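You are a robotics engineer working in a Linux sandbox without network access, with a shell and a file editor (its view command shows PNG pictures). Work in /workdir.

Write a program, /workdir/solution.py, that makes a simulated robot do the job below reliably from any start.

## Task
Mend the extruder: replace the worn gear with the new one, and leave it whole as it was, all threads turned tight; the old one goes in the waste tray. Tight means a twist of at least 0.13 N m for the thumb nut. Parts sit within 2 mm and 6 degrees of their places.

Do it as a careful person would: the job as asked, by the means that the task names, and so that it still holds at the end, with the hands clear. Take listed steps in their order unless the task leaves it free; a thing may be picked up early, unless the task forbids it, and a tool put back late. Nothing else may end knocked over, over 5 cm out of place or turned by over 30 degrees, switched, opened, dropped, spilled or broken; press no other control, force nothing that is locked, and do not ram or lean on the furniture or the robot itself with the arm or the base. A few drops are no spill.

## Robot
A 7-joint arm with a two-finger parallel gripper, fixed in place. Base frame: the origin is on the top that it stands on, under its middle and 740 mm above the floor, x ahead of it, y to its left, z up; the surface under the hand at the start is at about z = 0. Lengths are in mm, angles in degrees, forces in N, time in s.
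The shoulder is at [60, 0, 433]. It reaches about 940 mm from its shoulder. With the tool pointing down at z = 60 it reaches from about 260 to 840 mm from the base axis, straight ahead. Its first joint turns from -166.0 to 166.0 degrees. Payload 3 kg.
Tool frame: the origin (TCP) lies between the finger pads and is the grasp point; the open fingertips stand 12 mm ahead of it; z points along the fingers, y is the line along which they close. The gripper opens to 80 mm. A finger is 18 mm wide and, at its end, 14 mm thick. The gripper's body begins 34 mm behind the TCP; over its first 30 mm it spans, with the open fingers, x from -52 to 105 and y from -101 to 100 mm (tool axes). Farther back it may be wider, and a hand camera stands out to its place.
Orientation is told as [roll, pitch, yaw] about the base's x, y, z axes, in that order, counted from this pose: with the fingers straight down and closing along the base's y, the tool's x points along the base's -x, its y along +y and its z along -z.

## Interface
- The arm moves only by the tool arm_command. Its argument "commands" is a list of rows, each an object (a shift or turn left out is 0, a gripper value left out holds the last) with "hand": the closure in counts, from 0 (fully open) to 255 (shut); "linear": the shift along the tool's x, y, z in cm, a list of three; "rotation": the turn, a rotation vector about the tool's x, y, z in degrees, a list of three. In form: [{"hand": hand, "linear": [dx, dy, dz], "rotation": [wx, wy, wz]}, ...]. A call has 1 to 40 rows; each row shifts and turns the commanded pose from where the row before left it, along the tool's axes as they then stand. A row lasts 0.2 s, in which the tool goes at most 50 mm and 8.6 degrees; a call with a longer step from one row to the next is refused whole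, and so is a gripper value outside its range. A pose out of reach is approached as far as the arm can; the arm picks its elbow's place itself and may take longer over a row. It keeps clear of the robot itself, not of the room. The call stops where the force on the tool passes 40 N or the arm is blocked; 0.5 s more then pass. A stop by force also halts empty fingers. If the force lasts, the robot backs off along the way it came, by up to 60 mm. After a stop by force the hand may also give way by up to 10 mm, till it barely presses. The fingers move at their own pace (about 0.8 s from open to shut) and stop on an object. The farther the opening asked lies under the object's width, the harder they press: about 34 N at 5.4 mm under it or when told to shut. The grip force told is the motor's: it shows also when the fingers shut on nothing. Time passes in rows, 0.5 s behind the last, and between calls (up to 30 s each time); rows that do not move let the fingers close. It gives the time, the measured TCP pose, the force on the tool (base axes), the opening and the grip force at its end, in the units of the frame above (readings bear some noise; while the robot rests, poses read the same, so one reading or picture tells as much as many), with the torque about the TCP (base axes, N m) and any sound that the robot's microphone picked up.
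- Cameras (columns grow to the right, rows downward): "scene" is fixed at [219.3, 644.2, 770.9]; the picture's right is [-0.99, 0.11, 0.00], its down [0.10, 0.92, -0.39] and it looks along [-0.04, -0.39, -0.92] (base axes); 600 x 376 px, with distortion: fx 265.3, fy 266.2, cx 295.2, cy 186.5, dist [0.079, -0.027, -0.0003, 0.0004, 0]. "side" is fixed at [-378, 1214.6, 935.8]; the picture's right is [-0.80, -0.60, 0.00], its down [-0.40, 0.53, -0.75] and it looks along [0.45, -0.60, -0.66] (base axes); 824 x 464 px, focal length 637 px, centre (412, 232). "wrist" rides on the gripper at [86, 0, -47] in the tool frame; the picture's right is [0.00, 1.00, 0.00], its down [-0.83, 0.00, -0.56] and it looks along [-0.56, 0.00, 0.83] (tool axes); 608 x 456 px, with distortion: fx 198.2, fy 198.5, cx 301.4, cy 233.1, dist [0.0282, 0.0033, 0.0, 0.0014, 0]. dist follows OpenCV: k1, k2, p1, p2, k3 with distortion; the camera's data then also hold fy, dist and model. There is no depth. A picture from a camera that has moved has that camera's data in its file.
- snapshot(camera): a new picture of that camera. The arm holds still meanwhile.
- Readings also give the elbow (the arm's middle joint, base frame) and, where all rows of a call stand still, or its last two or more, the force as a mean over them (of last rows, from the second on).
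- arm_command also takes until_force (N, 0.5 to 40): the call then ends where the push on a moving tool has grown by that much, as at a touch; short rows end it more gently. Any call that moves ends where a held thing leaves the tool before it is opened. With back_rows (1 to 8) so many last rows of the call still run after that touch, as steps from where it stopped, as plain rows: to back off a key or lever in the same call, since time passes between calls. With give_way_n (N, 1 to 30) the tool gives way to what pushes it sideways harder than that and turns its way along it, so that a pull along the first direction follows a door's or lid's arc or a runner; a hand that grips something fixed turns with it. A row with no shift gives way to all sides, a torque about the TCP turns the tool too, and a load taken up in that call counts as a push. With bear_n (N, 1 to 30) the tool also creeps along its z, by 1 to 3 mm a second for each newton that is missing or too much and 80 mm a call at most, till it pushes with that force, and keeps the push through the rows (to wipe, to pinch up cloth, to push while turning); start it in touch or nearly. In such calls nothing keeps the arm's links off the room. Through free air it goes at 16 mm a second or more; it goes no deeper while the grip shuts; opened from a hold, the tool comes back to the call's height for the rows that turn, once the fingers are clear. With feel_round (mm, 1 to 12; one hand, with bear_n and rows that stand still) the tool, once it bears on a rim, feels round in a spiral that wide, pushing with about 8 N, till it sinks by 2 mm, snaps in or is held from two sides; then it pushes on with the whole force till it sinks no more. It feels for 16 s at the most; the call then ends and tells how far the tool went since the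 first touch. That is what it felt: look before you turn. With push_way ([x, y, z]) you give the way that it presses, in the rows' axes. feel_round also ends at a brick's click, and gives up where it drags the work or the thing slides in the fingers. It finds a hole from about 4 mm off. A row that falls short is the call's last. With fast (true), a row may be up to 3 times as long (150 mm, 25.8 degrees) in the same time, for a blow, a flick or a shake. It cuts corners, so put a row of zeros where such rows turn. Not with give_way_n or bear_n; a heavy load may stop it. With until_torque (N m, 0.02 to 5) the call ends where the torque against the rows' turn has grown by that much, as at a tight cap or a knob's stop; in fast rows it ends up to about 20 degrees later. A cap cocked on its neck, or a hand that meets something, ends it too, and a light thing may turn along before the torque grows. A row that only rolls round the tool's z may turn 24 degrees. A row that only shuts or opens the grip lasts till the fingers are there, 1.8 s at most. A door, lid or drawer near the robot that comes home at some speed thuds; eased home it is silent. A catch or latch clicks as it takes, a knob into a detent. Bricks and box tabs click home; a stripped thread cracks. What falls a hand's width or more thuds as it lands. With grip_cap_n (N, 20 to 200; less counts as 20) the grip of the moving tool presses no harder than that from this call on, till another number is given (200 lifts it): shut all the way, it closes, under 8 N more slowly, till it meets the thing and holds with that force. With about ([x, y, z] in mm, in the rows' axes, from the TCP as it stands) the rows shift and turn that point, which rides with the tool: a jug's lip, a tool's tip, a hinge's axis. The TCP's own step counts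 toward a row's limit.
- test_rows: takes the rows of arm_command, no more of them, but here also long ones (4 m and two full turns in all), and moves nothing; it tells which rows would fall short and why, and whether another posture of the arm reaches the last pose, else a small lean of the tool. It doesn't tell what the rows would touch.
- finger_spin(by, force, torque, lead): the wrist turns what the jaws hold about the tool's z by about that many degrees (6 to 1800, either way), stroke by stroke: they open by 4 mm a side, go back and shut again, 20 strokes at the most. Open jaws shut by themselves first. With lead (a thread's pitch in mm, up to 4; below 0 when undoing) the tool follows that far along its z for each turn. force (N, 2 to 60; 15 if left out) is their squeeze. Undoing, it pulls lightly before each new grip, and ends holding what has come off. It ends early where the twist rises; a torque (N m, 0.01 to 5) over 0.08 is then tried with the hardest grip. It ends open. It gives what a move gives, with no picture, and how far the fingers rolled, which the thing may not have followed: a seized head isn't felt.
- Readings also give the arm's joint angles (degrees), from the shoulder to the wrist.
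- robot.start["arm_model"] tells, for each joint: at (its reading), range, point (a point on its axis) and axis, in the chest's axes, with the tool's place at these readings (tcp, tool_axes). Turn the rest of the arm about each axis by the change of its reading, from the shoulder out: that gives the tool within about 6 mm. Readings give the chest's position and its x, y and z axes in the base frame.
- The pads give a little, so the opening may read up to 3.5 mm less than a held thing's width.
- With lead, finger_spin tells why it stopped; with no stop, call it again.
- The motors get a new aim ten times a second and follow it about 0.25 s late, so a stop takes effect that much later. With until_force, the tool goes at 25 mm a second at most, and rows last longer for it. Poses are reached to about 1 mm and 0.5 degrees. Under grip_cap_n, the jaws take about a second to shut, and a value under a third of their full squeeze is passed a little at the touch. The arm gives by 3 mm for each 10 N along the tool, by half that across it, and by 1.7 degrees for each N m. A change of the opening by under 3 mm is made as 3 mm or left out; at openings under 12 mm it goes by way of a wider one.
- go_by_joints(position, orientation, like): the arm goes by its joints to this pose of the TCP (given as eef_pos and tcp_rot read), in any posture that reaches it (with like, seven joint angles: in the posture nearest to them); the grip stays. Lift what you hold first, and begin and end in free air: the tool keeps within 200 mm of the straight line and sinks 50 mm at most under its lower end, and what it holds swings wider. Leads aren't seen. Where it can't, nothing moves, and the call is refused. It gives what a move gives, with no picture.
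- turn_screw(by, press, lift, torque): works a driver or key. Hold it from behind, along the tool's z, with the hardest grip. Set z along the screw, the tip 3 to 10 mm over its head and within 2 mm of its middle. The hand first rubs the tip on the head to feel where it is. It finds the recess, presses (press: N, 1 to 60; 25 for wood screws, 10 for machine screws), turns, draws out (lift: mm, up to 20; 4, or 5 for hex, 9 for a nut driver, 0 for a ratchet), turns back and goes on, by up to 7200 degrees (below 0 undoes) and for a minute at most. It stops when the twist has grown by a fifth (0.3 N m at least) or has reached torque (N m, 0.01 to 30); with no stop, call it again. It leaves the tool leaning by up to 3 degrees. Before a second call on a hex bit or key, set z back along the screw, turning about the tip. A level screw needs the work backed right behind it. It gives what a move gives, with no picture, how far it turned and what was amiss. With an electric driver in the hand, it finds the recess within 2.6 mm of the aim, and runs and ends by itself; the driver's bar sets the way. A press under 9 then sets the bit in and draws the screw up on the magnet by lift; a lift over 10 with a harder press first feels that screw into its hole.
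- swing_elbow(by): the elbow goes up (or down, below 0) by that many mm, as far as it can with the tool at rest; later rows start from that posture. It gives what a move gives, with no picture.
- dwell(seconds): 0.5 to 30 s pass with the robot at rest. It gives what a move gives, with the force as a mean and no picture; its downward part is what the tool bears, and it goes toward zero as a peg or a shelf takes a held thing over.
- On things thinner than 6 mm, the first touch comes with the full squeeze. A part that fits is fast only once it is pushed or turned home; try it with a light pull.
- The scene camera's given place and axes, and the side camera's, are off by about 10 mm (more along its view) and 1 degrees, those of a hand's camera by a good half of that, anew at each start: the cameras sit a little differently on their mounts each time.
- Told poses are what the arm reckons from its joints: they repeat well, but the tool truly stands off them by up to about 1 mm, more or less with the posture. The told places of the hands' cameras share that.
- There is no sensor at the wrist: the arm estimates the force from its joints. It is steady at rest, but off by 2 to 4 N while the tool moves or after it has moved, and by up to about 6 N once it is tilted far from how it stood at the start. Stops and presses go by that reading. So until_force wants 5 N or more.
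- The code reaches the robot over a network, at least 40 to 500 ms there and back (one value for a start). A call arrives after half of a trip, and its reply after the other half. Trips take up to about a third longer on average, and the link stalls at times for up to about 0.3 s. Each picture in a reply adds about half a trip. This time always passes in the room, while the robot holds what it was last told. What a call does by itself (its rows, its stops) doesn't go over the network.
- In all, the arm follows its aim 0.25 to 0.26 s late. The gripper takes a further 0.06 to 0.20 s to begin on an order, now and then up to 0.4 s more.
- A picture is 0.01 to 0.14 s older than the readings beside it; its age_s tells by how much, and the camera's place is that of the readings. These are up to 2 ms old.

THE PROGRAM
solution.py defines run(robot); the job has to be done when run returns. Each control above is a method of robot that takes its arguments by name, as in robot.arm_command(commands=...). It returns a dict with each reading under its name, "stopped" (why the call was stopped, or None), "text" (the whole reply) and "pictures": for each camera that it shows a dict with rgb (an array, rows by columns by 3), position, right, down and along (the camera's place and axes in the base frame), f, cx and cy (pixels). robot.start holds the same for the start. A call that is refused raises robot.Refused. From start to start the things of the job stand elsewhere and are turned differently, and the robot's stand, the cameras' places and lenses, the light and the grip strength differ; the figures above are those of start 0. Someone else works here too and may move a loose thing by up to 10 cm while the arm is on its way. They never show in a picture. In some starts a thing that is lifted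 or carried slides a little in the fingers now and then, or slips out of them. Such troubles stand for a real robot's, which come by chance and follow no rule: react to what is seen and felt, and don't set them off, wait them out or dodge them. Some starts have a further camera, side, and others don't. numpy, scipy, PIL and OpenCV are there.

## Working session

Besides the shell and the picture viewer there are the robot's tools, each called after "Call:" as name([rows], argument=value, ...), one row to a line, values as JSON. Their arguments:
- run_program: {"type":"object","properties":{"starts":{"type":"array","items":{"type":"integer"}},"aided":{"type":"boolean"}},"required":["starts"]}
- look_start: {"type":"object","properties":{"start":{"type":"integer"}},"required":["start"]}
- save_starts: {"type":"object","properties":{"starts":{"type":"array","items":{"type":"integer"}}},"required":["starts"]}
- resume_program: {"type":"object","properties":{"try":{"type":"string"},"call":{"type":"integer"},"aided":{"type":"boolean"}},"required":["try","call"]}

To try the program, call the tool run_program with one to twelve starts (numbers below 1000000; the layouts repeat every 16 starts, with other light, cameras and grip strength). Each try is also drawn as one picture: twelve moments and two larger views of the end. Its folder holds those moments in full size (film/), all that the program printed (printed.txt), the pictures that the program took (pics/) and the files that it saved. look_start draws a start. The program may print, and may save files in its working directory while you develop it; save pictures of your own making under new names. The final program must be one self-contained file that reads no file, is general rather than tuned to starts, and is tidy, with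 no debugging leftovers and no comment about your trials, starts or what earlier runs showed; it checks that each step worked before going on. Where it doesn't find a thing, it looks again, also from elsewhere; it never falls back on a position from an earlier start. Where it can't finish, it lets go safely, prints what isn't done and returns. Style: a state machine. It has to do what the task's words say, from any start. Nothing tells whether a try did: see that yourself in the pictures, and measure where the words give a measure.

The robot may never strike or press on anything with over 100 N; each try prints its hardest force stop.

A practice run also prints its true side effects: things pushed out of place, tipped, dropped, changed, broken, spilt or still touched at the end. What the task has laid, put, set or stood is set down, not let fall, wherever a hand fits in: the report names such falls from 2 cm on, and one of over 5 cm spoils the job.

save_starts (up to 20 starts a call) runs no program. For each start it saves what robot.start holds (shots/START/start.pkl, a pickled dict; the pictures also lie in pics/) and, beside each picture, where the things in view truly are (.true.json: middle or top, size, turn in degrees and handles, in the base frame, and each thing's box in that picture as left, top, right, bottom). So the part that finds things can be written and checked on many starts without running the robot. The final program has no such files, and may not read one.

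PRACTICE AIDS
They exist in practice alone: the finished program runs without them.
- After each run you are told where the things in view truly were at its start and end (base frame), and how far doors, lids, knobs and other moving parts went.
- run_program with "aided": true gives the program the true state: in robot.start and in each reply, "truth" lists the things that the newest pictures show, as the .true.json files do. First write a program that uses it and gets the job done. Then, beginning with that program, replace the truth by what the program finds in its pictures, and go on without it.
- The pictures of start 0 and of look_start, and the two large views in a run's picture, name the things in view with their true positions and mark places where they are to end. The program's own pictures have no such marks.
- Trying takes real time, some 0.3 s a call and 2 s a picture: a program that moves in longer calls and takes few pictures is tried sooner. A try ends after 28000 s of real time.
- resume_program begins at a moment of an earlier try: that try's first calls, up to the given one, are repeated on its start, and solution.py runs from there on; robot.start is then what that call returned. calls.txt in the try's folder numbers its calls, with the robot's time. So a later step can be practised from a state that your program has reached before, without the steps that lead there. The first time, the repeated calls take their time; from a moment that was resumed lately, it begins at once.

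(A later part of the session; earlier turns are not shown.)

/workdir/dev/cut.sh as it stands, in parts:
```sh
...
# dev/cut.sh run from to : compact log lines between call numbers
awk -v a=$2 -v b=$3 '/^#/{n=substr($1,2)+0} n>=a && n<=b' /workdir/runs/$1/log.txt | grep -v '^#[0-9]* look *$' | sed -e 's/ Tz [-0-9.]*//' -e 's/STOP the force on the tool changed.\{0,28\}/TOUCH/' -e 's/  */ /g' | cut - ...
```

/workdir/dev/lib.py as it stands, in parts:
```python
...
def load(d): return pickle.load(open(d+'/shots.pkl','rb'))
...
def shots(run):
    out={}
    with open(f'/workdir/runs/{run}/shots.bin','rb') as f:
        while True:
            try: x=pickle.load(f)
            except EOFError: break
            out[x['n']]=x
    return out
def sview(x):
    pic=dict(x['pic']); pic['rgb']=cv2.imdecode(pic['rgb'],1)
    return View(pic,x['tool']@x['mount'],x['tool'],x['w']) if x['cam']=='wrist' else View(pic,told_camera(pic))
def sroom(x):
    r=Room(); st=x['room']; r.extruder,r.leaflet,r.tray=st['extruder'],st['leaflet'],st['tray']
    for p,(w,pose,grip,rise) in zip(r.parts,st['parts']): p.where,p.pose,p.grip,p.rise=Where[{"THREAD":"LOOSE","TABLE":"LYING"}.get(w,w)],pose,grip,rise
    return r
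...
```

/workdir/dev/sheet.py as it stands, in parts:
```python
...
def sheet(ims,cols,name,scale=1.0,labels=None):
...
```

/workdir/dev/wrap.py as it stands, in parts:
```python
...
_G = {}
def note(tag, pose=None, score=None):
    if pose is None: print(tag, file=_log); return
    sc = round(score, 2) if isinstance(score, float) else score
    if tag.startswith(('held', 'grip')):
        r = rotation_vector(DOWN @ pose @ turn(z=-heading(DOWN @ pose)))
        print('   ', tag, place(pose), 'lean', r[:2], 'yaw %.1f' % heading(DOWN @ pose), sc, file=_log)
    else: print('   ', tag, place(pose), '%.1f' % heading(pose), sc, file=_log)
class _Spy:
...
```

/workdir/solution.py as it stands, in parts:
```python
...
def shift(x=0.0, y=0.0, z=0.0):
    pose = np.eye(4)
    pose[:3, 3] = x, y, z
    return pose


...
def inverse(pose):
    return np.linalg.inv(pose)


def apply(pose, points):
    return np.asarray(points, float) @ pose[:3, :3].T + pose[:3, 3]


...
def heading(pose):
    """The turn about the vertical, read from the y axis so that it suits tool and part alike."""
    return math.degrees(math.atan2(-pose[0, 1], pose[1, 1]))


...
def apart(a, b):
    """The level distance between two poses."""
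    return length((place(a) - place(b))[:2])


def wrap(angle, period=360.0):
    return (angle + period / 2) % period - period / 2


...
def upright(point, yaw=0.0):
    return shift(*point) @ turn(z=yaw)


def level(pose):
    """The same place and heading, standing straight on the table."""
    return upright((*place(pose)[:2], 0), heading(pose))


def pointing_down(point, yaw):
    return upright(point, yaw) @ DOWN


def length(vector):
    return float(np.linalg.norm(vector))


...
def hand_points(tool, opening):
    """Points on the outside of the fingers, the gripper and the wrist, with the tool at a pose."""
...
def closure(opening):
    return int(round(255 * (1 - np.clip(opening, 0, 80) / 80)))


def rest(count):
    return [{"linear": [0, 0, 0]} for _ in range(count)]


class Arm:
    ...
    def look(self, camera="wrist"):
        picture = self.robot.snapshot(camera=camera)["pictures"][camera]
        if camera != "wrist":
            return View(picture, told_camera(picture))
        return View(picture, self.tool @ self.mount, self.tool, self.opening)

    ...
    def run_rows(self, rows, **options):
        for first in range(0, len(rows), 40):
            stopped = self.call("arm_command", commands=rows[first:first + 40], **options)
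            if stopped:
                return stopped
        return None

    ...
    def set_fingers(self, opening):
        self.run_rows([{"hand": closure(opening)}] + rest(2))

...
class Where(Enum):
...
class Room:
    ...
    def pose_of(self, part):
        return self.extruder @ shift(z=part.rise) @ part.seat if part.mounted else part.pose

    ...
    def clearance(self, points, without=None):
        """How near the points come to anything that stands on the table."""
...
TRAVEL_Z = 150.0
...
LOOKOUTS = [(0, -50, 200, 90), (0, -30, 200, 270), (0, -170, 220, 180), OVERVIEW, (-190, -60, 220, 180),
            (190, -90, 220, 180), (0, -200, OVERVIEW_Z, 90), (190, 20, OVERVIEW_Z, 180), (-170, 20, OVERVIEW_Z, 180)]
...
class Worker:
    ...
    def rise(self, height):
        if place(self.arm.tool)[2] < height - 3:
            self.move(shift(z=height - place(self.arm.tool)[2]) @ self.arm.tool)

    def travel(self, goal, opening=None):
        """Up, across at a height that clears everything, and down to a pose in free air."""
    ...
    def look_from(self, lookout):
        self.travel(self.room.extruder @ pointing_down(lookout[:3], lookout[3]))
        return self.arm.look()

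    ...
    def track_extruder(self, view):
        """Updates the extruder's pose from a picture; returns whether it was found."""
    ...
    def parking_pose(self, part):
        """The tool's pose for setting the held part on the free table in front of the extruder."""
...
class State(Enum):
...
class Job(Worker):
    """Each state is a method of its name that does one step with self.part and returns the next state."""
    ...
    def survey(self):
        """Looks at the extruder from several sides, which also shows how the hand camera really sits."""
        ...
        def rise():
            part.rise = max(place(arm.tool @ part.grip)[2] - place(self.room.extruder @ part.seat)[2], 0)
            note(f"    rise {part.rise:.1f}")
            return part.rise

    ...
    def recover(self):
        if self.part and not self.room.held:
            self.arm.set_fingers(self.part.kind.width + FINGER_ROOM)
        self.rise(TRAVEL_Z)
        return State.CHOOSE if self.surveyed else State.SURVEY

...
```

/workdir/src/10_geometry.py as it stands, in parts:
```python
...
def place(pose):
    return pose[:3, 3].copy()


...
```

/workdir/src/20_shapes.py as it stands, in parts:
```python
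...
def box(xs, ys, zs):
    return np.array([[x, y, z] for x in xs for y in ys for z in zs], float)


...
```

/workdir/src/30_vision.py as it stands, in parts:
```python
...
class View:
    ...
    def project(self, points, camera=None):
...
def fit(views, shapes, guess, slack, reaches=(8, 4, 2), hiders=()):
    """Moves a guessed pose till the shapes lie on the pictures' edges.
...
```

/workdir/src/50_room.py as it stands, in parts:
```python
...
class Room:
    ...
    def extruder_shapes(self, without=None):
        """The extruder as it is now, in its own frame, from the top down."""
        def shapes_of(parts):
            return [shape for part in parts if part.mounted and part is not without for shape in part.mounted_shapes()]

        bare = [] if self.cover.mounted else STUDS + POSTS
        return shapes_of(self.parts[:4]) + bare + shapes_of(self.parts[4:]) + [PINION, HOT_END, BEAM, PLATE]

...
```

```bash
cd /workdir; grep -n '==\|!!' runs/018_start23/log.txt | awk -F: '{printf "%s:%s; ", $1,$2}' | sed 's/== //g' | cut -c1-2000; echo; awk '/== PICK_UP thumb nut/{p=1} p' runs/018_start23/log.txt | sed -e 's/STOP the force on the tool changed.\{0,28\}/TOUCH/' -e 's/  */ /g' | grep -v '^#[0-9]* look *$' | cut -c1-220 | head -90
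```

```text
1:SURVEY ; 17:CHOOSE ; 18:TAKE_HOLD feed knob; 28:LIFT_OFF feed knob; 31:CHOOSE feed knob; 32:PARK feed knob; 44:CHOOSE feed knob; 45:TAKE_HOLD thumb nut; 54:UNSCREW thumb nut; 68:LIFT_OFF thumb nut; 71:CHOOSE thumb nut; 72:PARK thumb nut; 75:!! the thumb nut slipped out of the fingers; 76:RECOVER thumb nut; 78:CHOOSE thumb nut; 79:SEEK thumb nut; 82:CHOOSE thumb nut; 83:TAKE_HOLD thumb nut; 91:UNSCREW thumb nut; 105:LIFT_OFF thumb nut; 108:CHOOSE thumb nut; 109:PARK thumb nut; 121:CHOOSE thumb nut; 122:TAKE_HOLD gear cover; 133:LIFT_OFF gear cover; 136:CHOOSE gear cover; 137:PARK gear cover; 149:CHOOSE gear cover; 150:TAKE_HOLD worn gear; 161:LIFT_OFF worn gear; 164:CHOOSE worn gear; 165:DISCARD worn gear; 183:CHOOSE worn gear; 184:PICK_UP new gear; 195:CHOOSE new gear; 196:LINE_UP new gear; 208:PUSH_HOME new gear; 222:CHOOSE new gear; 223:PICK_UP gear cover; 233:CHOOSE gear cover; 234:LINE_UP gear cover; 247:PUSH_HOME gear cover; 258:CHOOSE gear cover; 259:PICK_UP thumb nut; 269:CHOOSE thumb nut; 270:LINE_UP thumb nut; 282:PUSH_HOME thumb nut; 288:SCREW_ON thumb nut; 319:!! the thumb nut does not go down its thread; 320:RECOVER thumb nut; 323:CHOOSE thumb nut; 324:TAKE_HOLD thumb nut; 331:SCREW_ON thumb nut; 362:!! the thumb nut does not go down its thread; 363:RECOVER thumb nut; 366:CHOOSE thumb nut; 367:TAKE_HOLD thumb nut; 374:SCREW_ON thumb nut; 405:!! the thumb nut does not go down its thread; 406:RECOVER thumb nut; 409:CHOOSE thumb nut; 410:TAKE_HOLD thumb nut; 417:SCREW_ON thumb nut; 448:!! the thumb nut does not go down its thread; 449:RECOVER thumb nut; 452:CHOOSE thumb nut; 453:TAKE_HOLD thumb nut; 460:SCREW_ON thumb nut; 491:!! the thumb nut does not go down its thread; 492:RECOVER thumb nut; 495:CHOOSE thumb nut; 496:TAKE_HOLD thumb nut; 503:SCREW_ON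 thumb nut; 534:!! the thumb nut does not go down its thread; 535:GIVE_UP thumb nut; 

== PICK_UP thumb nut
#153 test {'every row is in reach': ''}
#154 arm 10 t610 p 102.4 671.1 150.3 r 0.0 0.0 89.7 F -0.4 2.1 0.1 Tz -0.09 w 43.2 0.1 
#155 arm 7 15 t615 p 102.3 671.1 58.7 r 0.0 0.0 89.7 F -1.0 0.7 0.7 Tz -0.01 w 43.2 0.2 
 spot thumb nut [101.12 671.97 0. ] 97.7 0.63
#157 arm 11 10 t618 p 101.1 671.3 18.9 r 0.0 0.1 90.2 F -0.5 1.7 0.5 Tz -0.13 w 43.2 0.0 
#158 arm 5 10 t620 p 101.0 672.4 13.6 r 0.1 0.1 89.7 F -0.1 2.4 -0.2 Tz -0.03 w 43.2 0.0 
#159 arm 3 t622 p 101.0 672.4 13.6 r 0.1 0.1 89.7 F -0.2 2.3 -0.2 Tz -0.03 w 20.8 38.8 
 grip thumb nut [ 0.4 0. 13.6] lean [-0.1 -0.1] yaw 119.8 1
== CHOOSE thumb nut
== LINE_UP thumb nut
#160 arm 8 t624 p 102.0 671.8 150.5 r 0.0 0.1 89.7 F -1.7 1.9 -1.2 Tz -0.06 w 20.8 38.9 
#161 arm 12 t627 p 234.1 460.2 148.9 r 0.0 -0.1 90.2 F -0.2 0.8 0.0 Tz -0.1 w 20.8 38.9 
 track [234.16 525.16 0.01] -90.2 0.88
 held thumb nut [ 0.35 -0. 14.37] lean [-0.1 -0.1] yaw 119.8 0.57
#163 arm 7 10 t630 p 234.2 459.4 133.0 r 0.2 0.1 89.9 F 0.5 1.0 0.1 Tz -0.39 w 20.8 39.2 
#164 arm 5 10 t632 p 234.2 459.4 126.9 r 0.2 0.1 89.9 F 0.9 0.1 0.5 Tz -0.12 w 20.8 39.2 
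 track [234.28 524.97 0.14] -90.2 0.87
 held thumb nut [ 0.29 -0.03 14.57] lean [-0.1 -0.1] yaw 119.8 0.51
#166 arm 5 7.0 t634 p 233.6 458.8 123.8 r 0.2 0.1 90.4 F 1.0 0.9 0.9 Tz -0.09 w 20.8 39.2 
== PUSH_HOME thumb nut
 rise 13.6
#167 arm 14 7.0 t637 p 233.6 459.3 109.0 r 0.2 0.1 90.4 F -0.7 1.4 1.3 Tz -0.09 w 20.8 38.6 STOP stopped in row 12: the force on the tool changed by as much 
 rise 0.0
 rise 0.0
 rise 0.0
== SCREW_ON thumb nut
#168 fin 0 900 1.0 30 0.2 t698 p 234.4 459.0 108.9 r -0.2 0.2 89.4 F -0.8 2.2 0.4 Tz -0.04 w 32.6 0.1 {'fingers rolled': 900.0, 'strokes': 7} 
 track [234.43 525.2 -0.18] -90.4 0.88
 on axis thumb nut -1.3874962592305593 0.54
#170 arm 4 15 t700 p 234.4 459.0 108.9 r -0.2 0.2 89.4 F -0.9 2.2 0.5 Tz -0.04 w 32.6 0.0 
#171 fin 0 900 1.0 30 0.2 t762 p 234.3 458.6 108.4 r -0.5 0.2 88.3 F -0.3 1.7 -0.4 Tz -0.13 w 32.6 0.1 {'fingers rolled': 900.0, 'strokes': 7} 
 track [234.35 525.29 -0.16] -90.4 0.88
 on axis thumb nut -1.6406841261521663 0.53
#173 arm 4 15 t764 p 233.6 459.0 109.0 r 0.2 0.1 88.3 F 0.7 1.8 -0.5 Tz -0.01 w 32.6 0.1 
#174 fin 0 900 1.0 30 0.2 t825 p 233.7 459.1 108.7 r -0.6 0.1 87.8 F 0.0 2.5 0.3 Tz -0.2 w 32.6 0.1 {'fingers rolled': 900.0, 'strokes': 7} 
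 track [233.92 525.18 -0.1 ] -90.2 0.9
 on axis thumb nut -1.6382170253099844 0.57
#176 arm 4 15 t827 p 234.0 459.0 109.5 r 0.1 0.0 87.8 F 0.5 2.1 -0.4 Tz -0.07 w 32.6 0.1 
#177 fin 0 900 1.0 30 0.2 t888 p 234.4 458.1 108.7 r -0.4 -0.1 87.4 F -0.9 3.0 0.7 Tz -0.1 w 32.6 0.0 {'fingers rolled': 900.0, 'strokes': 7} 
 track [234.16 524.99 -0.14] -90.2 0.86
 on axis thumb nut -1.2420418638863993 0.48
#179 arm 4 15 t890 p 233.9 458.9 108.7 r -0.4 -0.1 87.4 F -0.6 3.0 0.8 Tz -0.12 w 32.6 0.1 
#180 fin 0 900 1.0 30 0.2 t951 p 233.7 457.8 108.4 r -0.4 -0.2 86.2 F -1.7 2.5 -0.1 Tz -0.18 w 32.6 0.0 {'fingers rolled': 900.0, 'strokes': 7} 
 track [233.75 524.99 -0.03] -90.0 0.87
 on axis thumb nut -1.5161302020580365 0.52
#182 arm 4 15 t953 p 233.2 458.6 109.2 r 0.0 0.2 86.2 F -1.5 2.2 -0.2 Tz -0.18 w 32.6 0.1 
#183 fin 0 900 1.0 30 0.2 t1013 p 234.3 458.5 109.0 r -0.3 0.3 85.9 F -0.5 1.3 -1.0 Tz -0.18 w 32.6 0.2 {'fingers rolled': 900.0, 'strokes': 7} 
 track [234.12 525.07 -0.16] -90.3 0.86
 on axis thumb nut -1.6263637557859596 0.45
#185 arm 4 15 t1015 p 234.0 459.3 109.2 r 0.0 -0.1 85.9 F -0.3 1.7 -0.6 Tz -0.13 w 32.6 0.0 
!! the thumb nut does not go down its thread
== RECOVER thumb nut
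#186 arm 3 t1016 p 234.0 459.3 109.1 r 0.0 -0.1 85.9 F -0.2 1.8 -0.5 Tz -0.14 w 42.9 0.0 
#187 arm 5 t1018 p 234.1 458.7 149.7 r 0.0 -0.1 85.9 F -1.0 2.1 -0.9 Tz -0.14 w 42.9 0.0 
== CHOOSE thumb nut
== TAKE_HOLD thumb nut
#188 arm 4 t1020 p 234.2 458.7 149.6 r 0.0 -0.1 89.4 F -1.4 2.2 -0.4 Tz -0.13 w 42.9 0.0 
 track [234.15 525.06 0.02] -90.3 0.86
 on axis thumb nut -1.9151134857153664 0.73
#190 arm 11 10 t1023 p 232.9 459.2 114.4 r 0.0 -0.1 89.9 F -1.3 1.3 1.2 Tz -0.1 w 42.9 0.1 
#191 arm 5 10 t1025 p 233.5 458.9 109.9 r 0.0 0.0 89.9 F -1.2 2.0 1.7 Tz 0.09 w 42.9 0.0 
== SCREW_ON thumb nut
#192 fin 0 900 1.0 30 0.2 t1086 p 234.4 458.8 109.2 r -0.3 1.0 88.3 F -1.5 0.9 1.1 Tz -0.14 w 32.6 0.0 {'fingers rolled': 900.0, 'strokes': 7} 
 track [234.58 525.09 0.12] -90.3 0.86
 on axis thumb nut -1.2520765206184166 0.46
#194 arm 4 15 t1088 p 234.6 458.9 109.3 r -0.1 -0.1 88.2 F -1.0 1.8 0.8 Tz -0.15 w 32.6 0.0 
#195 fin 0 900 1.0 30 0.2 t1150 p 234.6 458.8 108.9 r -0.2 -0.1 87.4 F -0.6 3.0 1.4 Tz -0.1 w 32.6 0.0 {'fingers rolled': 900.0, 'strokes': 7} 
 track [234.45 525.12 0.11] -90.3 0.87
 on axis thumb nut -1.5464128869693212 0.53
#197 arm 4 15 t1152 p 234.6 458.8 108.9 r -0.2 -0.1 87.4 F -0.5 3.1 1.3 Tz -0.1 w 32.6 0.0 
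#198 fin 0 900 1.0 30 0.2 t1214 p 234.4 458.8 108.8 r -0.1 -0.2 86.7 F 1.2 2.0 1.0 Tz -0.12 w 32.6 0.1 {'fingers rolled': 900.0, 'strokes': 7} 
 track [234.28 525.03 0.14] -90.0 0.86
 on axis thumb nut -1.6683947130147203 0.55
#200 arm 4 15 t1216 p 234.3 458.9 109.7 r 0.3 0.1 86.7 F 1.4 2.7 0.8 Tz -0.18 w 32.6 0.0 
#201 fin 0 900 1.0 30 0.2 t1277 p 234.1 458.3 109.3 r 0.0 0.0 86.0 F -1.0 1.6 -1.3 Tz 0.02 w 32.6 0.0 {'fingers rolled': 900.0, 'strokes': 7} 
 track [234.52 525.15 -0.21] -90.3 0.85
 on axis thumb nut -1.6797691165078277 0.52
#203 arm 4 15 t1279 p 234.5 458.8 109.4 r 0.0 0.0 86.0 F -0.8 1.9 -1.4 Tz -0.08 w 32.6 0.0 
#204 fin 0 900 1.0 30 0.2 t1340 p 234.6 459.1 108.2 r 0.0 0.4 85.8 F 1.2 1.7 0.1 Tz -0.01 w 32.6 0.0 {'fingers rolled': 900.0, 'strokes': 7} 
 track [234.12 525.06 -0.14] -90.0 0.87
 on axis thumb nut -1.1648486655901706 0.45
#206 arm 4 15 t1342 p 234.0 459.2 109.4 r -0.4 0.1 85.8 F 1.3 2.2 -0.1 Tz -0.14 w 32.6 0.0 
#207 fin 0 900 1.0 30 0.2 t1402 p 234.2 458.3 109.2 r -0.2 0.2 85.2 F -0.1 1.4 2.0 Tz -0.04 w 32.6 0.1 {'fingers rolled': 900.0, 'strokes': 7} 
 track [234.32 525.11 0.07] -90.3 0.88
 on axis thumb nut -1.6717190129613613 0.52
#209 arm 4 15 t1404 p 233.6 459.1 108.7 r -0.2 0.2 85.2 F 0.1 0.9 1.7 Tz -0.08 w 32.6 0.0 
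!! the thumb nut does not go down its thread
== RECOVER thumb nut
#210 arm 3 t1406 p 233.7 459.0 108.7 r 0.1 -0.2 85.2 F -0.1 0.9 2.3 Tz -0.05 w 42.9 0.1 
```

```bash
cd /workdir; sed -n 68,82p runs/018_start23/log.txt | cut -c1-200; cd dev; cat sheet.py; cat > t21.py <<'E'
from lib import *
S=shots('018_start23'); S2=shots('018_start21')
print(sorted(S)[:60])
def crop(x,P,h=30,sc=5):
    v=sview(x); c=np.round(v.project(P)).astype(int)
    im=np.clip(v.rgb[...,::-1]*170,0,255).astype(np.uint8)
    im=cv2.copyMakeBorder(im,h,h,h,h,0)[c[1]:c[1]+2*h,c[0]:c[0]+2*h]
    return cv2.resize(im,(240,240),interpolation=cv2.INTER_CUBIC)
ims=[]
for n in sorted(S):
    if 55<n<64 or n==156: ims.append(crop(S[n],np.array([101,672,7.])))
r=sroom(S[156]); ims.append(crop(S[156],place(r.nuts[1].pose)+[0,0,7]))
for n in (162,165): ims.append(crop(S[n],place(S[n]['tool'])-[0,0,7],40))
print(len(ims))
cv2.imwrite('../v/a.png',np.hstack(ims[-5:]))
E
python3 t21.py
```

```text
== LIFT_OFF thumb nut
#44 arm 7 12 t240 p 233.8 458.8 131.0 r -0.1 0.0 -60.3 F 0.2 1.5 -0.8 Tz -0.14 w 21.1 38.3   
#45 arm 4 t241 p 233.9 458.5 149.3 r -0.1 0.0 -60.3 F 0.4 2.8 -1.2 Tz -0.02 w 21.1 38.0   
== CHOOSE thumb nut
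== PARK thumb nut
#46 test {'every row is in reach': ''}
#47 arm 30 t246 p 93.8 563.6 150.1 r -0.2 0.2 149.2 F -0.2 2.1 0.5 Tz -0.05 w 0.3 0.0 STOP stopped in row 20: the held thing left the tool; the command {'heard': 'thud'} 
!! the thumb nut slipped out of the fingers
== RECOVER thumb nut
#48 arm 3 t248 p 93.9 563.4 150.0 r -0.3 0.2 149.1 F 0.8 1.9 0.3 Tz -0.12 w 43.8 0.1   
== CHOOSE thumb nut
== SEEK thumb nut
#49 look 
    spot thumb nut [102.28 671.02   0.  ] 127.9 0.57
== CHOOSE thumb nut
import sys,cv2,numpy as np
def sheet(ims,cols,name,scale=1.0,labels=None):
    h=max(i.shape[0] for i in ims); w=max(i.shape[1] for i in ims)
    out=[]
    for k,i in enumerate(ims):
        c=np.zeros((h,w,3),np.uint8); c[:i.shape[0],:i.shape[1]]=i
        c=cv2.resize(c,None,fx=scale,fy=scale,interpolation=cv2.INTER_CUBIC if scale>1 else cv2.INTER_AREA)
        cv2.putText(c,str(labels[k] if labels else k),(4,16),0,0.5,(255,0,255),1); out.append(c)
    while len(out)%cols: out.append(np.zeros_like(out[0]))
    cv2.imwrite(name,np.vstack([np.hstack(out[k:k+cols]) for k in range(0,len(out),cols)]))
if __name__=='__main__':
    fs=sys.argv[4:]
    sheet([cv2.imread(f) for f in fs],int(sys.argv[2]),sys.argv[1],float(sys.argv[3]),[f.split('/')[-1][:-4] for f in fs])
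[2, 4, 6, 8, 10, 12, 15, 24, 29, 33, 37, 40, 49, 52, 56, 59, 68, 73, 77, 86, 91, 95, 106, 114, 119, 125, 128, 133, 137, 143, 147, 152, 156, 162, 165, 169, 172, 175, 178, 181, 184, 189, 193, 196, 199, 202, 205, 208, 213, 217, 220, 223, 226, 229, 232, 237, 241, 244, 247, 250]
6
```

View /workdir/v/a.png

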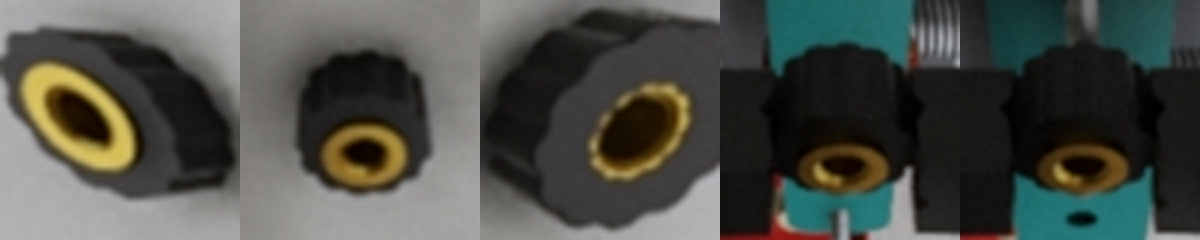

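```bash
cd /workdir/dev; cat > t22.py <<'E'
from lib import *
S=shots('017_start9')
ks=sorted(S); x=S[ks[-1]]
for o in x['truth']: print(o)
seen=set()
for r in sorted(glob.glob('../runs/01[57]_*')):
    try: S=shots(r.split('/')[-1])
    except Exception as e: continue
    for x in S.values():
        for o in x['truth'] or []:
            k=(o['name'],tuple(o.keys()))
            if k not in seen: seen.add(k); print(r[-12:],o) if len(o)>5 and 'tilt' in o else None
import pickle
st=pickle.load(open(sorted(glob.glob('../shots/*/start.pkl'))[0],'rb'))
print(st['arm_model']); print(st['joint angles'], st['eef_pos'], st['tcp_rot'])
E
python3 t22.py | cut -c1-1500
```

```text
{'name': 'new gear', 'centre': [232.0, 492.0, 75.0], 'size': [51.0, 51.0, 22.0], 'yaw': -83.0, 'tilt': 0, 'foot_top_z': [64.0, 86.0]}
{'name': 'gear cover', 'centre': [232.0, 474.0, 91.0], 'size': [156.0, 36.0, 9.0], 'yaw': -90.0, 'tilt': 0, 'foot_top_z': [86.0, 96.0]}
{'name': 'thumb nut', 'centre': [232.0, 540.0, 102.0], 'size': [22.0, 22.0, 14.0], 'yaw': -81.0, 'tilt': 0, 'foot_top_z': [95.0, 109.0]}
{'name': 'thumb nut', 'centre': [233.0, 408.0, 102.0], 'size': [22.0, 22.0, 14.0], 'yaw': 54.0, 'tilt': 0, 'foot_top_z': [95.0, 109.0]}
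{'name': 'feed knob', 'centre': [38.0, 472.0, 9.0], 'size': [26.0, 26.0, 17.0], 'yaw': -105.0, 'tilt': 180, 'foot_top_z': [0.0, 17.0]}
{'name': 'worn gear', 'centre': [264.0, 725.0, 15.0], 'size': [51.0, 51.0, 22.0], 'yaw': -82.0, 'tilt': 0, 'foot_top_z': [4.0, 26.0]}
{'name': 'scrap', 'top': [264.0, 725.0, 4.0], 'size': [114.0, 94.0], 'yaw': -90.0}
{'name': 'geared extruder', 'centre': [227.0, 474.0, 53.0], 'size': [220.0, 130.0, 106.0], 'yaw': -90.0, 'tilt': 0, 'foot_top_z': [0.0, 107.0]}
{'name': 'waste tray', 'centre': [264.0, 725.0, 13.0], 'size': [120.0, 100.0, 25.0], 'yaw': -90.0, 'tilt': 0, 'foot_top_z': [0.0, 25.0]}
{'name': 'leaflet', 'centre': [467.0, 365.0, 133.0], 'size': [420.0, 193.0, 265.0], 'yaw': -91.0, 'tilt': 0, 'foot_top_z': [0.0, 265.0]}
/015_start10 {'name': 'new gear', 'centre': [143.0, 321.0, 11.0], 'size': [51.0, 51.0, 22.0], 'yaw': 127.0, 'tilt': 0, 'foot_top_z': [0.0, 22.0]}
/015_start10 {'name': 'gear cover', 'centre': [184.0, 525.0, 91.0], 'size': [156.0, 36.0, 9.0], 'yaw': -90.0, 'tilt': 0, 'foot_top_z': [87.0, 96.0]}
/015_start10 {'name': 'thumb nut', 'centre': [184.0, 591.0, 102.0], 'size': [22.0, 22.0, 14.0], 'yaw': -90.0, 'tilt': 0, 'foot_top_z': [95.0, 109.0]}
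/015_start10 {'name': 'feed knob', 'centre': [184.0, 509.0, 105.0], 'size': [26.0, 26.0, 17.0], 'yaw': -90.0, 'tilt': 0, 'foot_top_z': [96.0, 113.0]}
/015_start10 {'name': 'worn gear', 'centre': [184.0, 543.0, 75.0], 'size': [51.0, 51.0, 22.0], 'yaw': -82.0, 'tilt': 0, 'foot_top_z': [64.0, 86.0]}
/015_start10 {'name': 'geared extruder', 'centre': [179.0, 525.0, 53.0], 'size': [220.0, 130.0, 106.0], 'yaw': -90.0, 'tilt': 0, 'foot_top_z': [0.0, 107.0]}
/015_start10 {'name': 'leaflet', 'centre': [412.0, 480.0, 133.0], 'size': [420.0, 193.0, 265.0], 'yaw': -101.0, 'tilt': 0, 'foot_top_z': [0.0, 265.0]}
/015_start10 {'name': 'waste tray', 'centre': [214.0, 775.0, 13.0], 'size': [120.0, 100.0, 25.0], 'yaw': -90.0, 'tilt': 0, 'foot_top_z': [0.0, 25.0]}
{'at': [53.52, -11.09, 47.66, 136.71, 10.51, 51.28, 94.01], 'range': [[-164.0, 164.0], [-99.0, 99.0], [-164.0, 164.0], [6.0, 174.0], [-164.0, 164.0], [-33.0, 179.0], [-209.0, 119.0]], 'point': [[60.0, 0.0, 0.0], [60.0, 0.0, 0.0], [23.9, -48.9, 310.1], [7.3, 31.2, 320.8], [-32.4, 379.7, 143.9], [-32.4, 379.7, 143.9], [-38.5, 467.4, 36.9]], 'axis': [[0.0, 0.0, 1.0], [-0.8041, 0.5945, 0.0], [-0.1143, -0.1547, 0.9813], [-0.9728, -0.1828, -0.1422], [-0.0548, 0.7783, -0.6255], [-0.9975, -0.0701, 0.0002], [-0.0002, 0.0, -1.0]], 'slides': [False, False, False, False, False, False, False], 'tcp': [-38.6, 467.4, -63.1], 'tool_axes': [[-1.0, -0.0002, 0.0002], [-0.0002, 1.0, 0.0], [-0.0002, 0.0, -1.0]]}
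[53.5, -11.1, 47.7, 136.7, 10.5, 51.3, 94.0] [-38.8, 467.2, 369.8] [0.0, 0.0, 0.0]
```

```bash
cd /workdir; cp solution.py dev/solution_018.py; cat > dev/build.sh <<'E'
#!/bin/bash
cd /workdir; cat src/[0-9]*.py dev/wrap.py "$@" > solution.py; python3 -c "import ast;ast.parse(open('solution.py').read())"
E
cat > dev/drop.py <<'E'

# ---- dev only: let parts fall on purpose (aided) and photograph how they land
def run(robot):
    job = _G['job'] = Job(_Spy(robot)); arm, room = job.arm, job.room
    rng = np.random.default_rng(int(abs(robot.start['pictures']['scene']['position'][0]) * 100))
    def step(name, part):
        job.part = part; note(f'== {name} {part.kind.name}'); return getattr(job, name)()
    def truth_of(part):
        ts = [o for o in arm.reply.get('truth') or [] if o['name'] == part.kind.name]
        others = [place(room.pose_of(p)) for p in room.parts if p.kind is part.kind and p is not part]
        ts = [o for o in ts if all(length(np.array(o['centre']) - q - [0, 0, 7]) > 12 for q in others)]
        return ts[0] if ts else None
    def drop(part, inward):
        seat = pointing_down((*place(room.extruder @ part.seat)[:2], TRAVEL_Z), job.work_yaw)
        park = job.parking_pose(part); park = shift(z=TRAVEL_Z - place(park)[2]) @ park
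        job.rise(TRAVEL_Z)
        if inward: job.travel(park)
        else: job.travel(seat)
        goal = seat if inward else park
        rows = arm.rows(goal, 30); n = len(rows)
        d = rng.uniform(0, 100) / apart(seat, park)
        k = int(np.clip(round((1 - d) * n if inward else d * n), 0, n - 1))
        rows[k]['hand'] = closure(part.kind.width + 10)
        arm.run_rows(rows[:k + 3] + rest(5)); part.where, part.pose = Where.LOST, level(arm.tool)
        arm.set_fingers(80); arm.look(); t = truth_of(part)
        for lookout in LOOKOUTS[:4]:
            if t is None or lookout is LOOKOUTS[0]:
                job.track_extruder(job.look_from(lookout)); t = truth_of(part) or t
        if t is None: print('DROP', part.kind.name, 'unseen'); return False
        c = np.array(t['centre']); loc = apply(inverse(room.extruder), c)
        plain = t['tilt'] < 2 and t['foot_top_z'][0] < 1
        n0 = job.arm.robot.n
        if not plain:
            for yaw in (180, 90, 270):
                for z in (c[2] + 80, c[2] + 110, c[2] + 140, c[2] + 180):
                    tool = pointing_down((c[0], c[1], z), heading(room.extruder) + yaw)
                    if room.clearance(hand_points(tool, 80)) > 25: break
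                job.travel(tool); arm.look()
        msg = f"DROP {part.kind.name} local {loc.round().astype(int).tolist()} yaw {wrap(t['yaw'] - heading(room.extruder)):.0f} tilt {t['tilt']} foot {t['foot_top_z'][0]:.0f} #{n0}"
        note(msg)
        yaw = t['yaw']
        part.pose = upright((c[0], c[1], t['foot_top_z'][0]), yaw); part.where = Where.LYING
        return t['tilt'] < 2
    job.survey()
    for part in [room.knob, *room.nuts, room.cover, room.new, room.worn]:
        try:
            if part is room.new:
                step('pick_up', part)
            else:
                s = step('take_hold', part)
                if s is State.UNSCREW: step('unscrew', part)
                step('lift_off', part)
            for k in range(5):
                if not drop(part, inward=k % 2 == 1 or part is room.new): break
                for _ in range(2):
                    if not room.held: step('pick_up', part)
                if not room.held: note('DROP -- not picked up'); break
                if k == 4: step('park', part)
        except Setback as e:
            note(f'DROP -- {e}')
            try: job.recover()
            except Setback: pass
            if room.held: step('park', room.held)
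        except Exception:
            traceback.print_exc(file=_log); break
E
bash dev/build.sh dev/drop.py
```

```text
(no output)
```

Call:
run_program(starts=[0,1,2,4], aided=true)

```text
start 0: the program ran to its end; ended at 710 s after 183 calls; force stops 0; side effects: ex worn was dropped, not set down; picture: runs/019_start0/film.png
truly, at the start (base frame, mm): new gear middle [220.0, 251.0, 11.0], turned 8.0 degrees; gear cover middle [234.0, 525.0, 91.0], turned -90.0 degrees; thumb nut middle [234.0, 591.0, 102.0], turned -90.0 degrees; thumb nut middle [234.0, 459.0, 102.0], turned -90.0 degrees; feed knob middle [234.0, 509.0, 105.0], turned -90.0 degrees; worn gear middle [234.0, 543.0, 75.0], turned -82.0 degrees; scrap top [264.0, 775.0, 4.0], turned -90.0 degrees; geared extruder middle [229.0, 525.0, 53.0], turned -90.0 degrees
truly, at the end (base frame, mm): new gear middle [145.0, 600.0, 11.0], turned -4.0 degrees; gear cover middle [106.0, 507.0, 5.0], turned -58.0 degrees; thumb nut middle [151.0, 561.0, 7.0], turned 90.0 degrees; thumb nut middle [156.0, 484.0, 8.0], turned 89.0 degrees; feed knob middle [134.0, 522.0, 13.0], turned 177.0 degrees; worn gear middle [135.0, 487.0, 23.0], turned -82.0 degrees; scrap top [264.0, 775.0, 4.0], turned -90.0 degrees; geared extruder middle [228.0, 525.0, 53.0], turned -90.0 degrees; leaflet middle [463.0, 469.0, 133.0], turned -88.0 degrees; waste tray middle [264.0, 775.0, 13.0], turned -90.0 degrees

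start 1: the program ran to its end; ended at 678 s after 186 calls; force stops 0; side effects: ex worn was dropped, not set down; picture: runs/019_start1/film.png
truly, at the start (base frame, mm): new gear middle [306.0, 122.0, 11.0], turned 108.0 degrees; gear cover middle [501.0, 170.0, 91.0], turned -135.0 degrees; thumb nut middle [548.0, 217.0, 102.0], turned -135.0 degrees; thumb nut middle [455.0, 124.0, 102.0], turned -135.0 degrees; feed knob middle [490.0, 159.0, 105.0], turned -135.0 degrees; worn gear middle [514.0, 183.0, 75.0], turned -128.0 degrees; scrap top [699.0, 326.0, 4.0], turned -135.0 degrees; geared extruder middle [498.0, 174.0, 53.0], turned -135.0 degrees
truly, at the end (base frame, mm): new gear middle [494.0, 266.0, 13.0], turned -101.0 degrees; gear cover middle [416.0, 255.0, 5.0], turned -148.0 degrees; thumb nut middle [507.0, 224.0, 15.0], turned 47.0 degrees; thumb nut middle [412.0, 197.0, 7.0], turned 31.0 degrees; feed knob middle [153.0, -231.0, 13.0], turned 74.0 degrees; worn gear middle [518.0, 254.0, 30.0], turned 43.0 degrees; scrap top [699.0, 326.0, 4.0], turned -135.0 degrees; geared extruder middle [497.0, 174.0, 53.0], turned -135.0 degrees; waste tray middle [699.0, 326.0, 13.0], turned -135.0 degrees; leaflet middle [611.0, -65.0, 133.0], turned -138.0 degrees

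start 2: the program ran to its end; ended at 713 s after 183 calls; force stops 0; side effects: ex worn was dropped, not set down; picture: runs/019_start2/film.png
truly, at the start (base frame, mm): new gear middle [-1.0, 390.0, 11.0], turned 79.0 degrees; gear cover middle [184.0, 525.0, 91.0], turned -90.0 degrees; thumb nut middle [184.0, 591.0, 102.0], turned -90.0 degrees; thumb nut middle [184.0, 459.0, 102.0], turned -90.0 degrees; feed knob middle [184.0, 509.0, 105.0], turned -90.0 degrees; worn gear middle [184.0, 543.0, 75.0], turned -83.0 degrees; scrap top [214.0, 775.0, 4.0], turned -90.0 degrees; geared extruder middle [179.0, 525.0, 53.0], turned -90.0 degrees; leaflet middle [385.0, 415.0, 133.0], turned -87.0 degrees
truly, at the end (base frame, mm): new gear middle [106.0, 435.0, 11.0], turned -155.0 degrees; gear cover middle [48.0, 551.0, 5.0], turned -110.0 degrees; thumb nut middle [104.0, 562.0, 7.0], turned 87.0 degrees; thumb nut middle [145.0, 469.0, 15.0], turned 136.0 degrees; feed knob middle [77.0, 541.0, 9.0], turned -91.0 degrees; worn gear middle [110.0, 523.0, 12.0], turned 1.0 degrees; scrap top [214.0, 775.0, 4.0], turned -90.0 degrees; geared extruder middle [179.0, 525.0, 53.0], turned -90.0 degrees; leaflet middle [385.0, 415.0, 133.0], turned -87.0 degrees; waste tray middle [214.0, 775.0, 13.0], turned -90.0 degrees

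start 4: the program ran to its end; ended at 696 s after 365 calls; force stops 0; side effects: ex nut0 on the floor; picture: runs/019_start4/film.png
truly, at the start (base frame, mm): new gear middle [327.0, 309.0, 11.0], turned -64.0 degrees; gear cover middle [284.0, 525.0, 91.0], turned -90.0 degrees; thumb nut middle [284.0, 591.0, 102.0], turned -90.0 degrees; thumb nut middle [284.0, 459.0, 102.0], turned -90.0 degrees; feed knob middle [284.0, 509.0, 105.0], turned -90.0 degrees; worn gear middle [284.0, 543.0, 75.0], turned -82.0 degrees; scrap top [314.0, 775.0, 4.0], turned -90.0 degrees; geared extruder middle [279.0, 525.0, 53.0], turned -90.0 degrees; leaflet middle [505.0, 408.0, 133.0], turned -89.0 degrees
truly, at the end (base frame, mm): new gear middle [282.0, 534.0, 96.0], turned -21.0 degrees; gear cover middle [242.0, 442.0, 20.0], turned -91.0 degrees; thumb nut middle [567.0, 1345.0, -733.0], turned -161.0 degrees; thumb nut middle [241.0, 481.0, 16.0], turned -158.0 degrees; feed knob middle [225.0, 507.0, 17.0], turned -93.0 degrees; worn gear middle [282.0, 534.0, 75.0], turned -82.0 degrees; scrap top [314.0, 775.0, 4.0], turned -90.0 degrees; geared extruder middle [277.0, 516.0, 53.0], turned -90.0 degrees; leaflet middle [505.0, 408.0, 133.0], turned -89.0 degrees; waste tray middle [314.0, 775.0, 13.0], turned -90.0 degrees
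```

```bash
cd /workdir; for r in runs/019*; do echo $r; grep -h 'DROP\|Error' $r/log.txt | sed 's/DROP //'; done
```

```text
runs/019_start0
feed knob local [6, -113, 9] yaw -1 tilt 0 foot 0 #26
feed knob local [14, -94, 9] yaw -38 tilt 0 foot 0 #41
feed knob local [7, -96, 13] yaw -18 tilt 90 foot -5 #56
thumb nut local [41, -75, 7] yaw 179 tilt 0 foot 0 #90
-- there is no room for the hand at the thumb nut
thumb nut local [-39, -83, 7] yaw 180 tilt 0 foot 0 #113
-- there is no room for the hand at the thumb nut
gear cover local [17, -126, 5] yaw 32 tilt 0 foot 0 #128
-- there is no room for the hand at the gear cover
new gear local [-76, -88, 11] yaw 85 tilt 180 foot 0 #146
worn gear local [38, -99, 23] yaw 7 tilt 8 foot 8 #172
runs/019_start1
feed knob local [7, -113, 9] yaw -0 tilt 0 foot 0 #26
feed knob local [530, 35, 13] yaw -151 tilt 90 foot -5 #41
thumb nut local [40, -79, 7] yaw 175 tilt 0 foot 0 #72
-- not picked up
thumb nut local [-42, -33, 15] yaw -178 tilt 180 foot 8 #102
gear cover local [0, -118, 5] yaw -15 tilt 0 foot 0 #122
-- there is no room for the hand at the gear cover
new gear local [-63, -72, 16] yaw 47 tilt 165 foot -4 #138
worn gear local [-91, -165, 11] yaw 16 tilt 0 foot 0 #162
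worn gear local [-71, -47, 30] yaw 178 tilt 170 foot 14 #177
runs/019_start2
feed knob local [14, -147, 9] yaw 0 tilt 0 foot 0 #27
feed knob local [11, -61, 17] yaw 20 tilt 0 foot 8 #42
-- there is no room for the hand at the feed knob
thumb nut local [25, -126, 7] yaw 175 tilt 0 foot 0 #75
thumb nut local [52, -43, 15] yaw -135 tilt 0 foot 8 #90
-- there is no room for the hand at the thumb nut
thumb nut local [-37, -77, 7] yaw 177 tilt 0 foot 0 #119
-- there is no room for the hand at the thumb nut
gear cover local [-26, -135, 5] yaw -20 tilt 0 foot 0 #134
-- there is no room for the hand at the gear cover
new gear local [74, -71, 15] yaw -99 tilt 155 foot -7 #150
worn gear local [2, -74, 12] yaw 91 tilt 173 foot -2 #174
runs/019_start4
feed knob local [13, -56, 17] yaw -0 tilt 0 foot 8 #26
-- there is no room for the hand at the feed knob
thumb nut local [66, -1, 108] yaw 176 tilt 0 foot 101 #59
thumb nut local [35, -42, 16] yaw -67 tilt 0 foot 8 #83
-- there is no room for the hand at the thumb nut
thumb nut local [-40, -87, 8] yaw 175 tilt 0 foot 0 #112
thumb nut local [-829, 284, -732] yaw -71 tilt 0 foot -740 #127
-- there is no room for the hand at the thumb nut
gear cover local [74, -41, 20] yaw -1 tilt 11 foot 0 #322
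new gear local [-18, 0, 96] yaw 69 tilt 0 foot 86 #347
-- not picked up
-- the hand met something on its way down
```

```bash
cd /workdir/dev; cat > t23.py <<'E'
from lib import *
def crop(x,P,h=110,out=330):
    v=sview(x); c=np.round(v.project(P)).astype(int)
    im=np.clip(v.rgb[...,::-1]*190,0,255).astype(np.uint8)
    im=cv2.copyMakeBorder(im,h,h,h,h,0)[c[1]:c[1]+2*h,c[0]:c[0]+2*h]
    return cv2.resize(im,(out,out),interpolation=cv2.INTER_CUBIC)
if __name__=='__main__':
  ims=[]
  for run,n0,loc in (('019_start1',102,(-42,-33,15)),('019_start2',150,(74,-71,15)),('019_start0',56,(7,-96,13))):
    S=shots(run); ks=[n for n in sorted(S) if n>n0][:3]
    for n in ks: ims.append(crop(S[n],apply(S[n]['room']['extruder'],loc)))
  sheet(ims,3,'../v/a.png')
E
python3 t23.py
```

```text
(no output)
```

View /workdir/v/a.png

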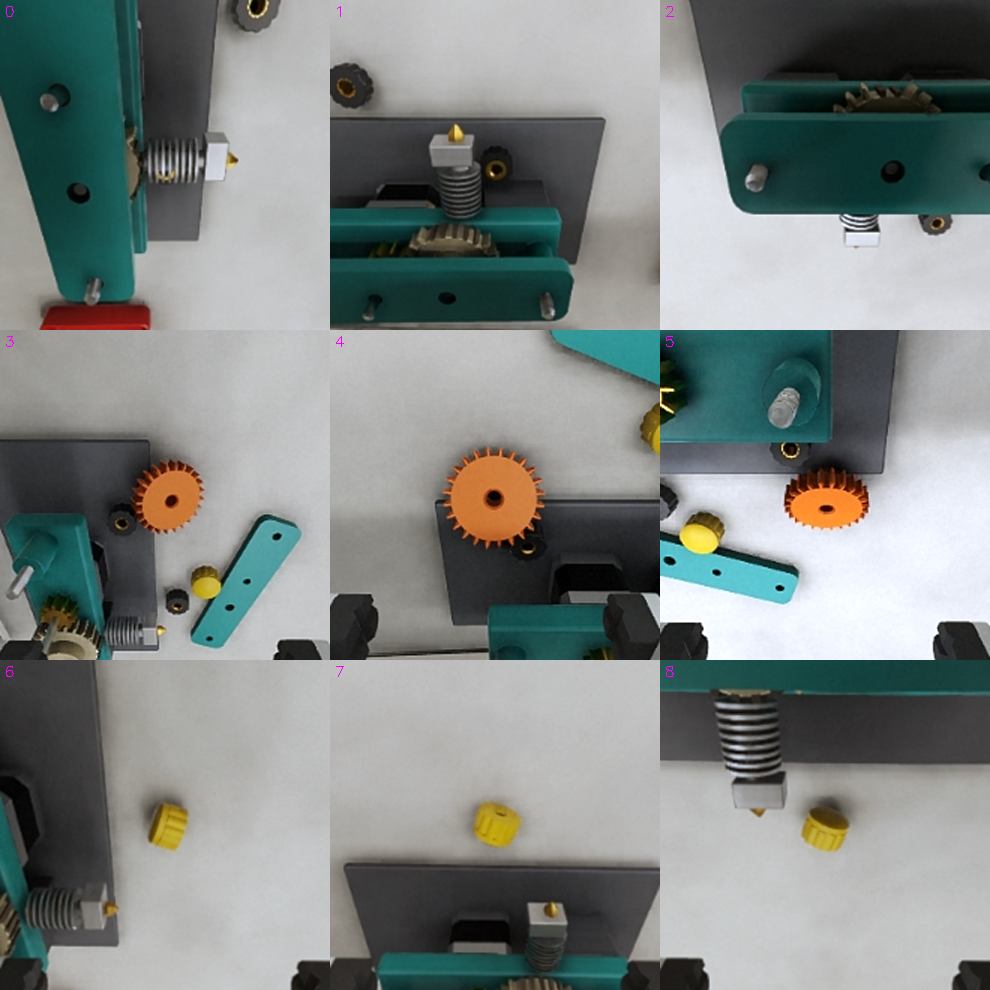

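```bash
cd /workdir/dev; cat > t24.py <<'E'
from lib import *
def wire(im,v,E,xs,ys,zs,sc,col):
    P=box(xs,ys,zs); uv=(v.project(apply(E,P))+.5)*sc-.5
    for i in range(8):
        for b in (1,2,4):
            if not i&b: cv2.line(im,tuple(np.round(uv[i]).astype(int)),tuple(np.round(uv[i|b]).astype(int)),col,1)
ims=[]
for run,n0,k,c in (('019_start1',102,0,(-18,-45,50)),('019_start1',102,1,(-10,-35,35)),('019_start0',56,0,(0,-40,35)),('019_start2',150,1,(40,-20,30)),('019_start0',56,2,(-18,-45,50)),('019_start0',146,1,(-40,-30,30))):
    S=shots(run); n=[n for n in sorted(S) if n>n0][k]; x=S[n]; v=sview(x); r=sroom(x)
    E,s=fit([v],r.extruder_shapes(),r.extruder,(4,4,.5,0,0,2)); sc=3
    im=cv2.resize(np.clip(255*(np.clip(v.rgb[...,::-1],0,1.3)/1.3)**0.6,0,255).astype(np.uint8),None,fx=sc,fy=sc,interpolation=cv2.INTER_CUBIC)
    wire(im,v,E,(-27,-9),(-51,-22),(45,63),sc,(0,0,255))
    wire(im,v,E,(-26,-10),(-64,-54),(48,60),sc,(255,0,255))
    wire(im,v,E,(-20,-16),(-70,-64),(52,56),sc,(0,255,255))
    wire(im,v,E,(-5,37),(-21,21),(8,47),sc,(0,255,0))
    wire(im,v,E,(-72,-56),(-20,20),(8,47),sc,(255,255,0))
    cc=np.round(v.project(apply(E,c))*sc).astype(int); h=165
    ims.append(cv2.copyMakeBorder(im,h,h,h,h,0)[cc[1]:cc[1]+2*h,cc[0]:cc[0]+2*h])
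sheet(ims,3,'../v/a.png')
E
python3 t24.py
```

```text
(no output)
```

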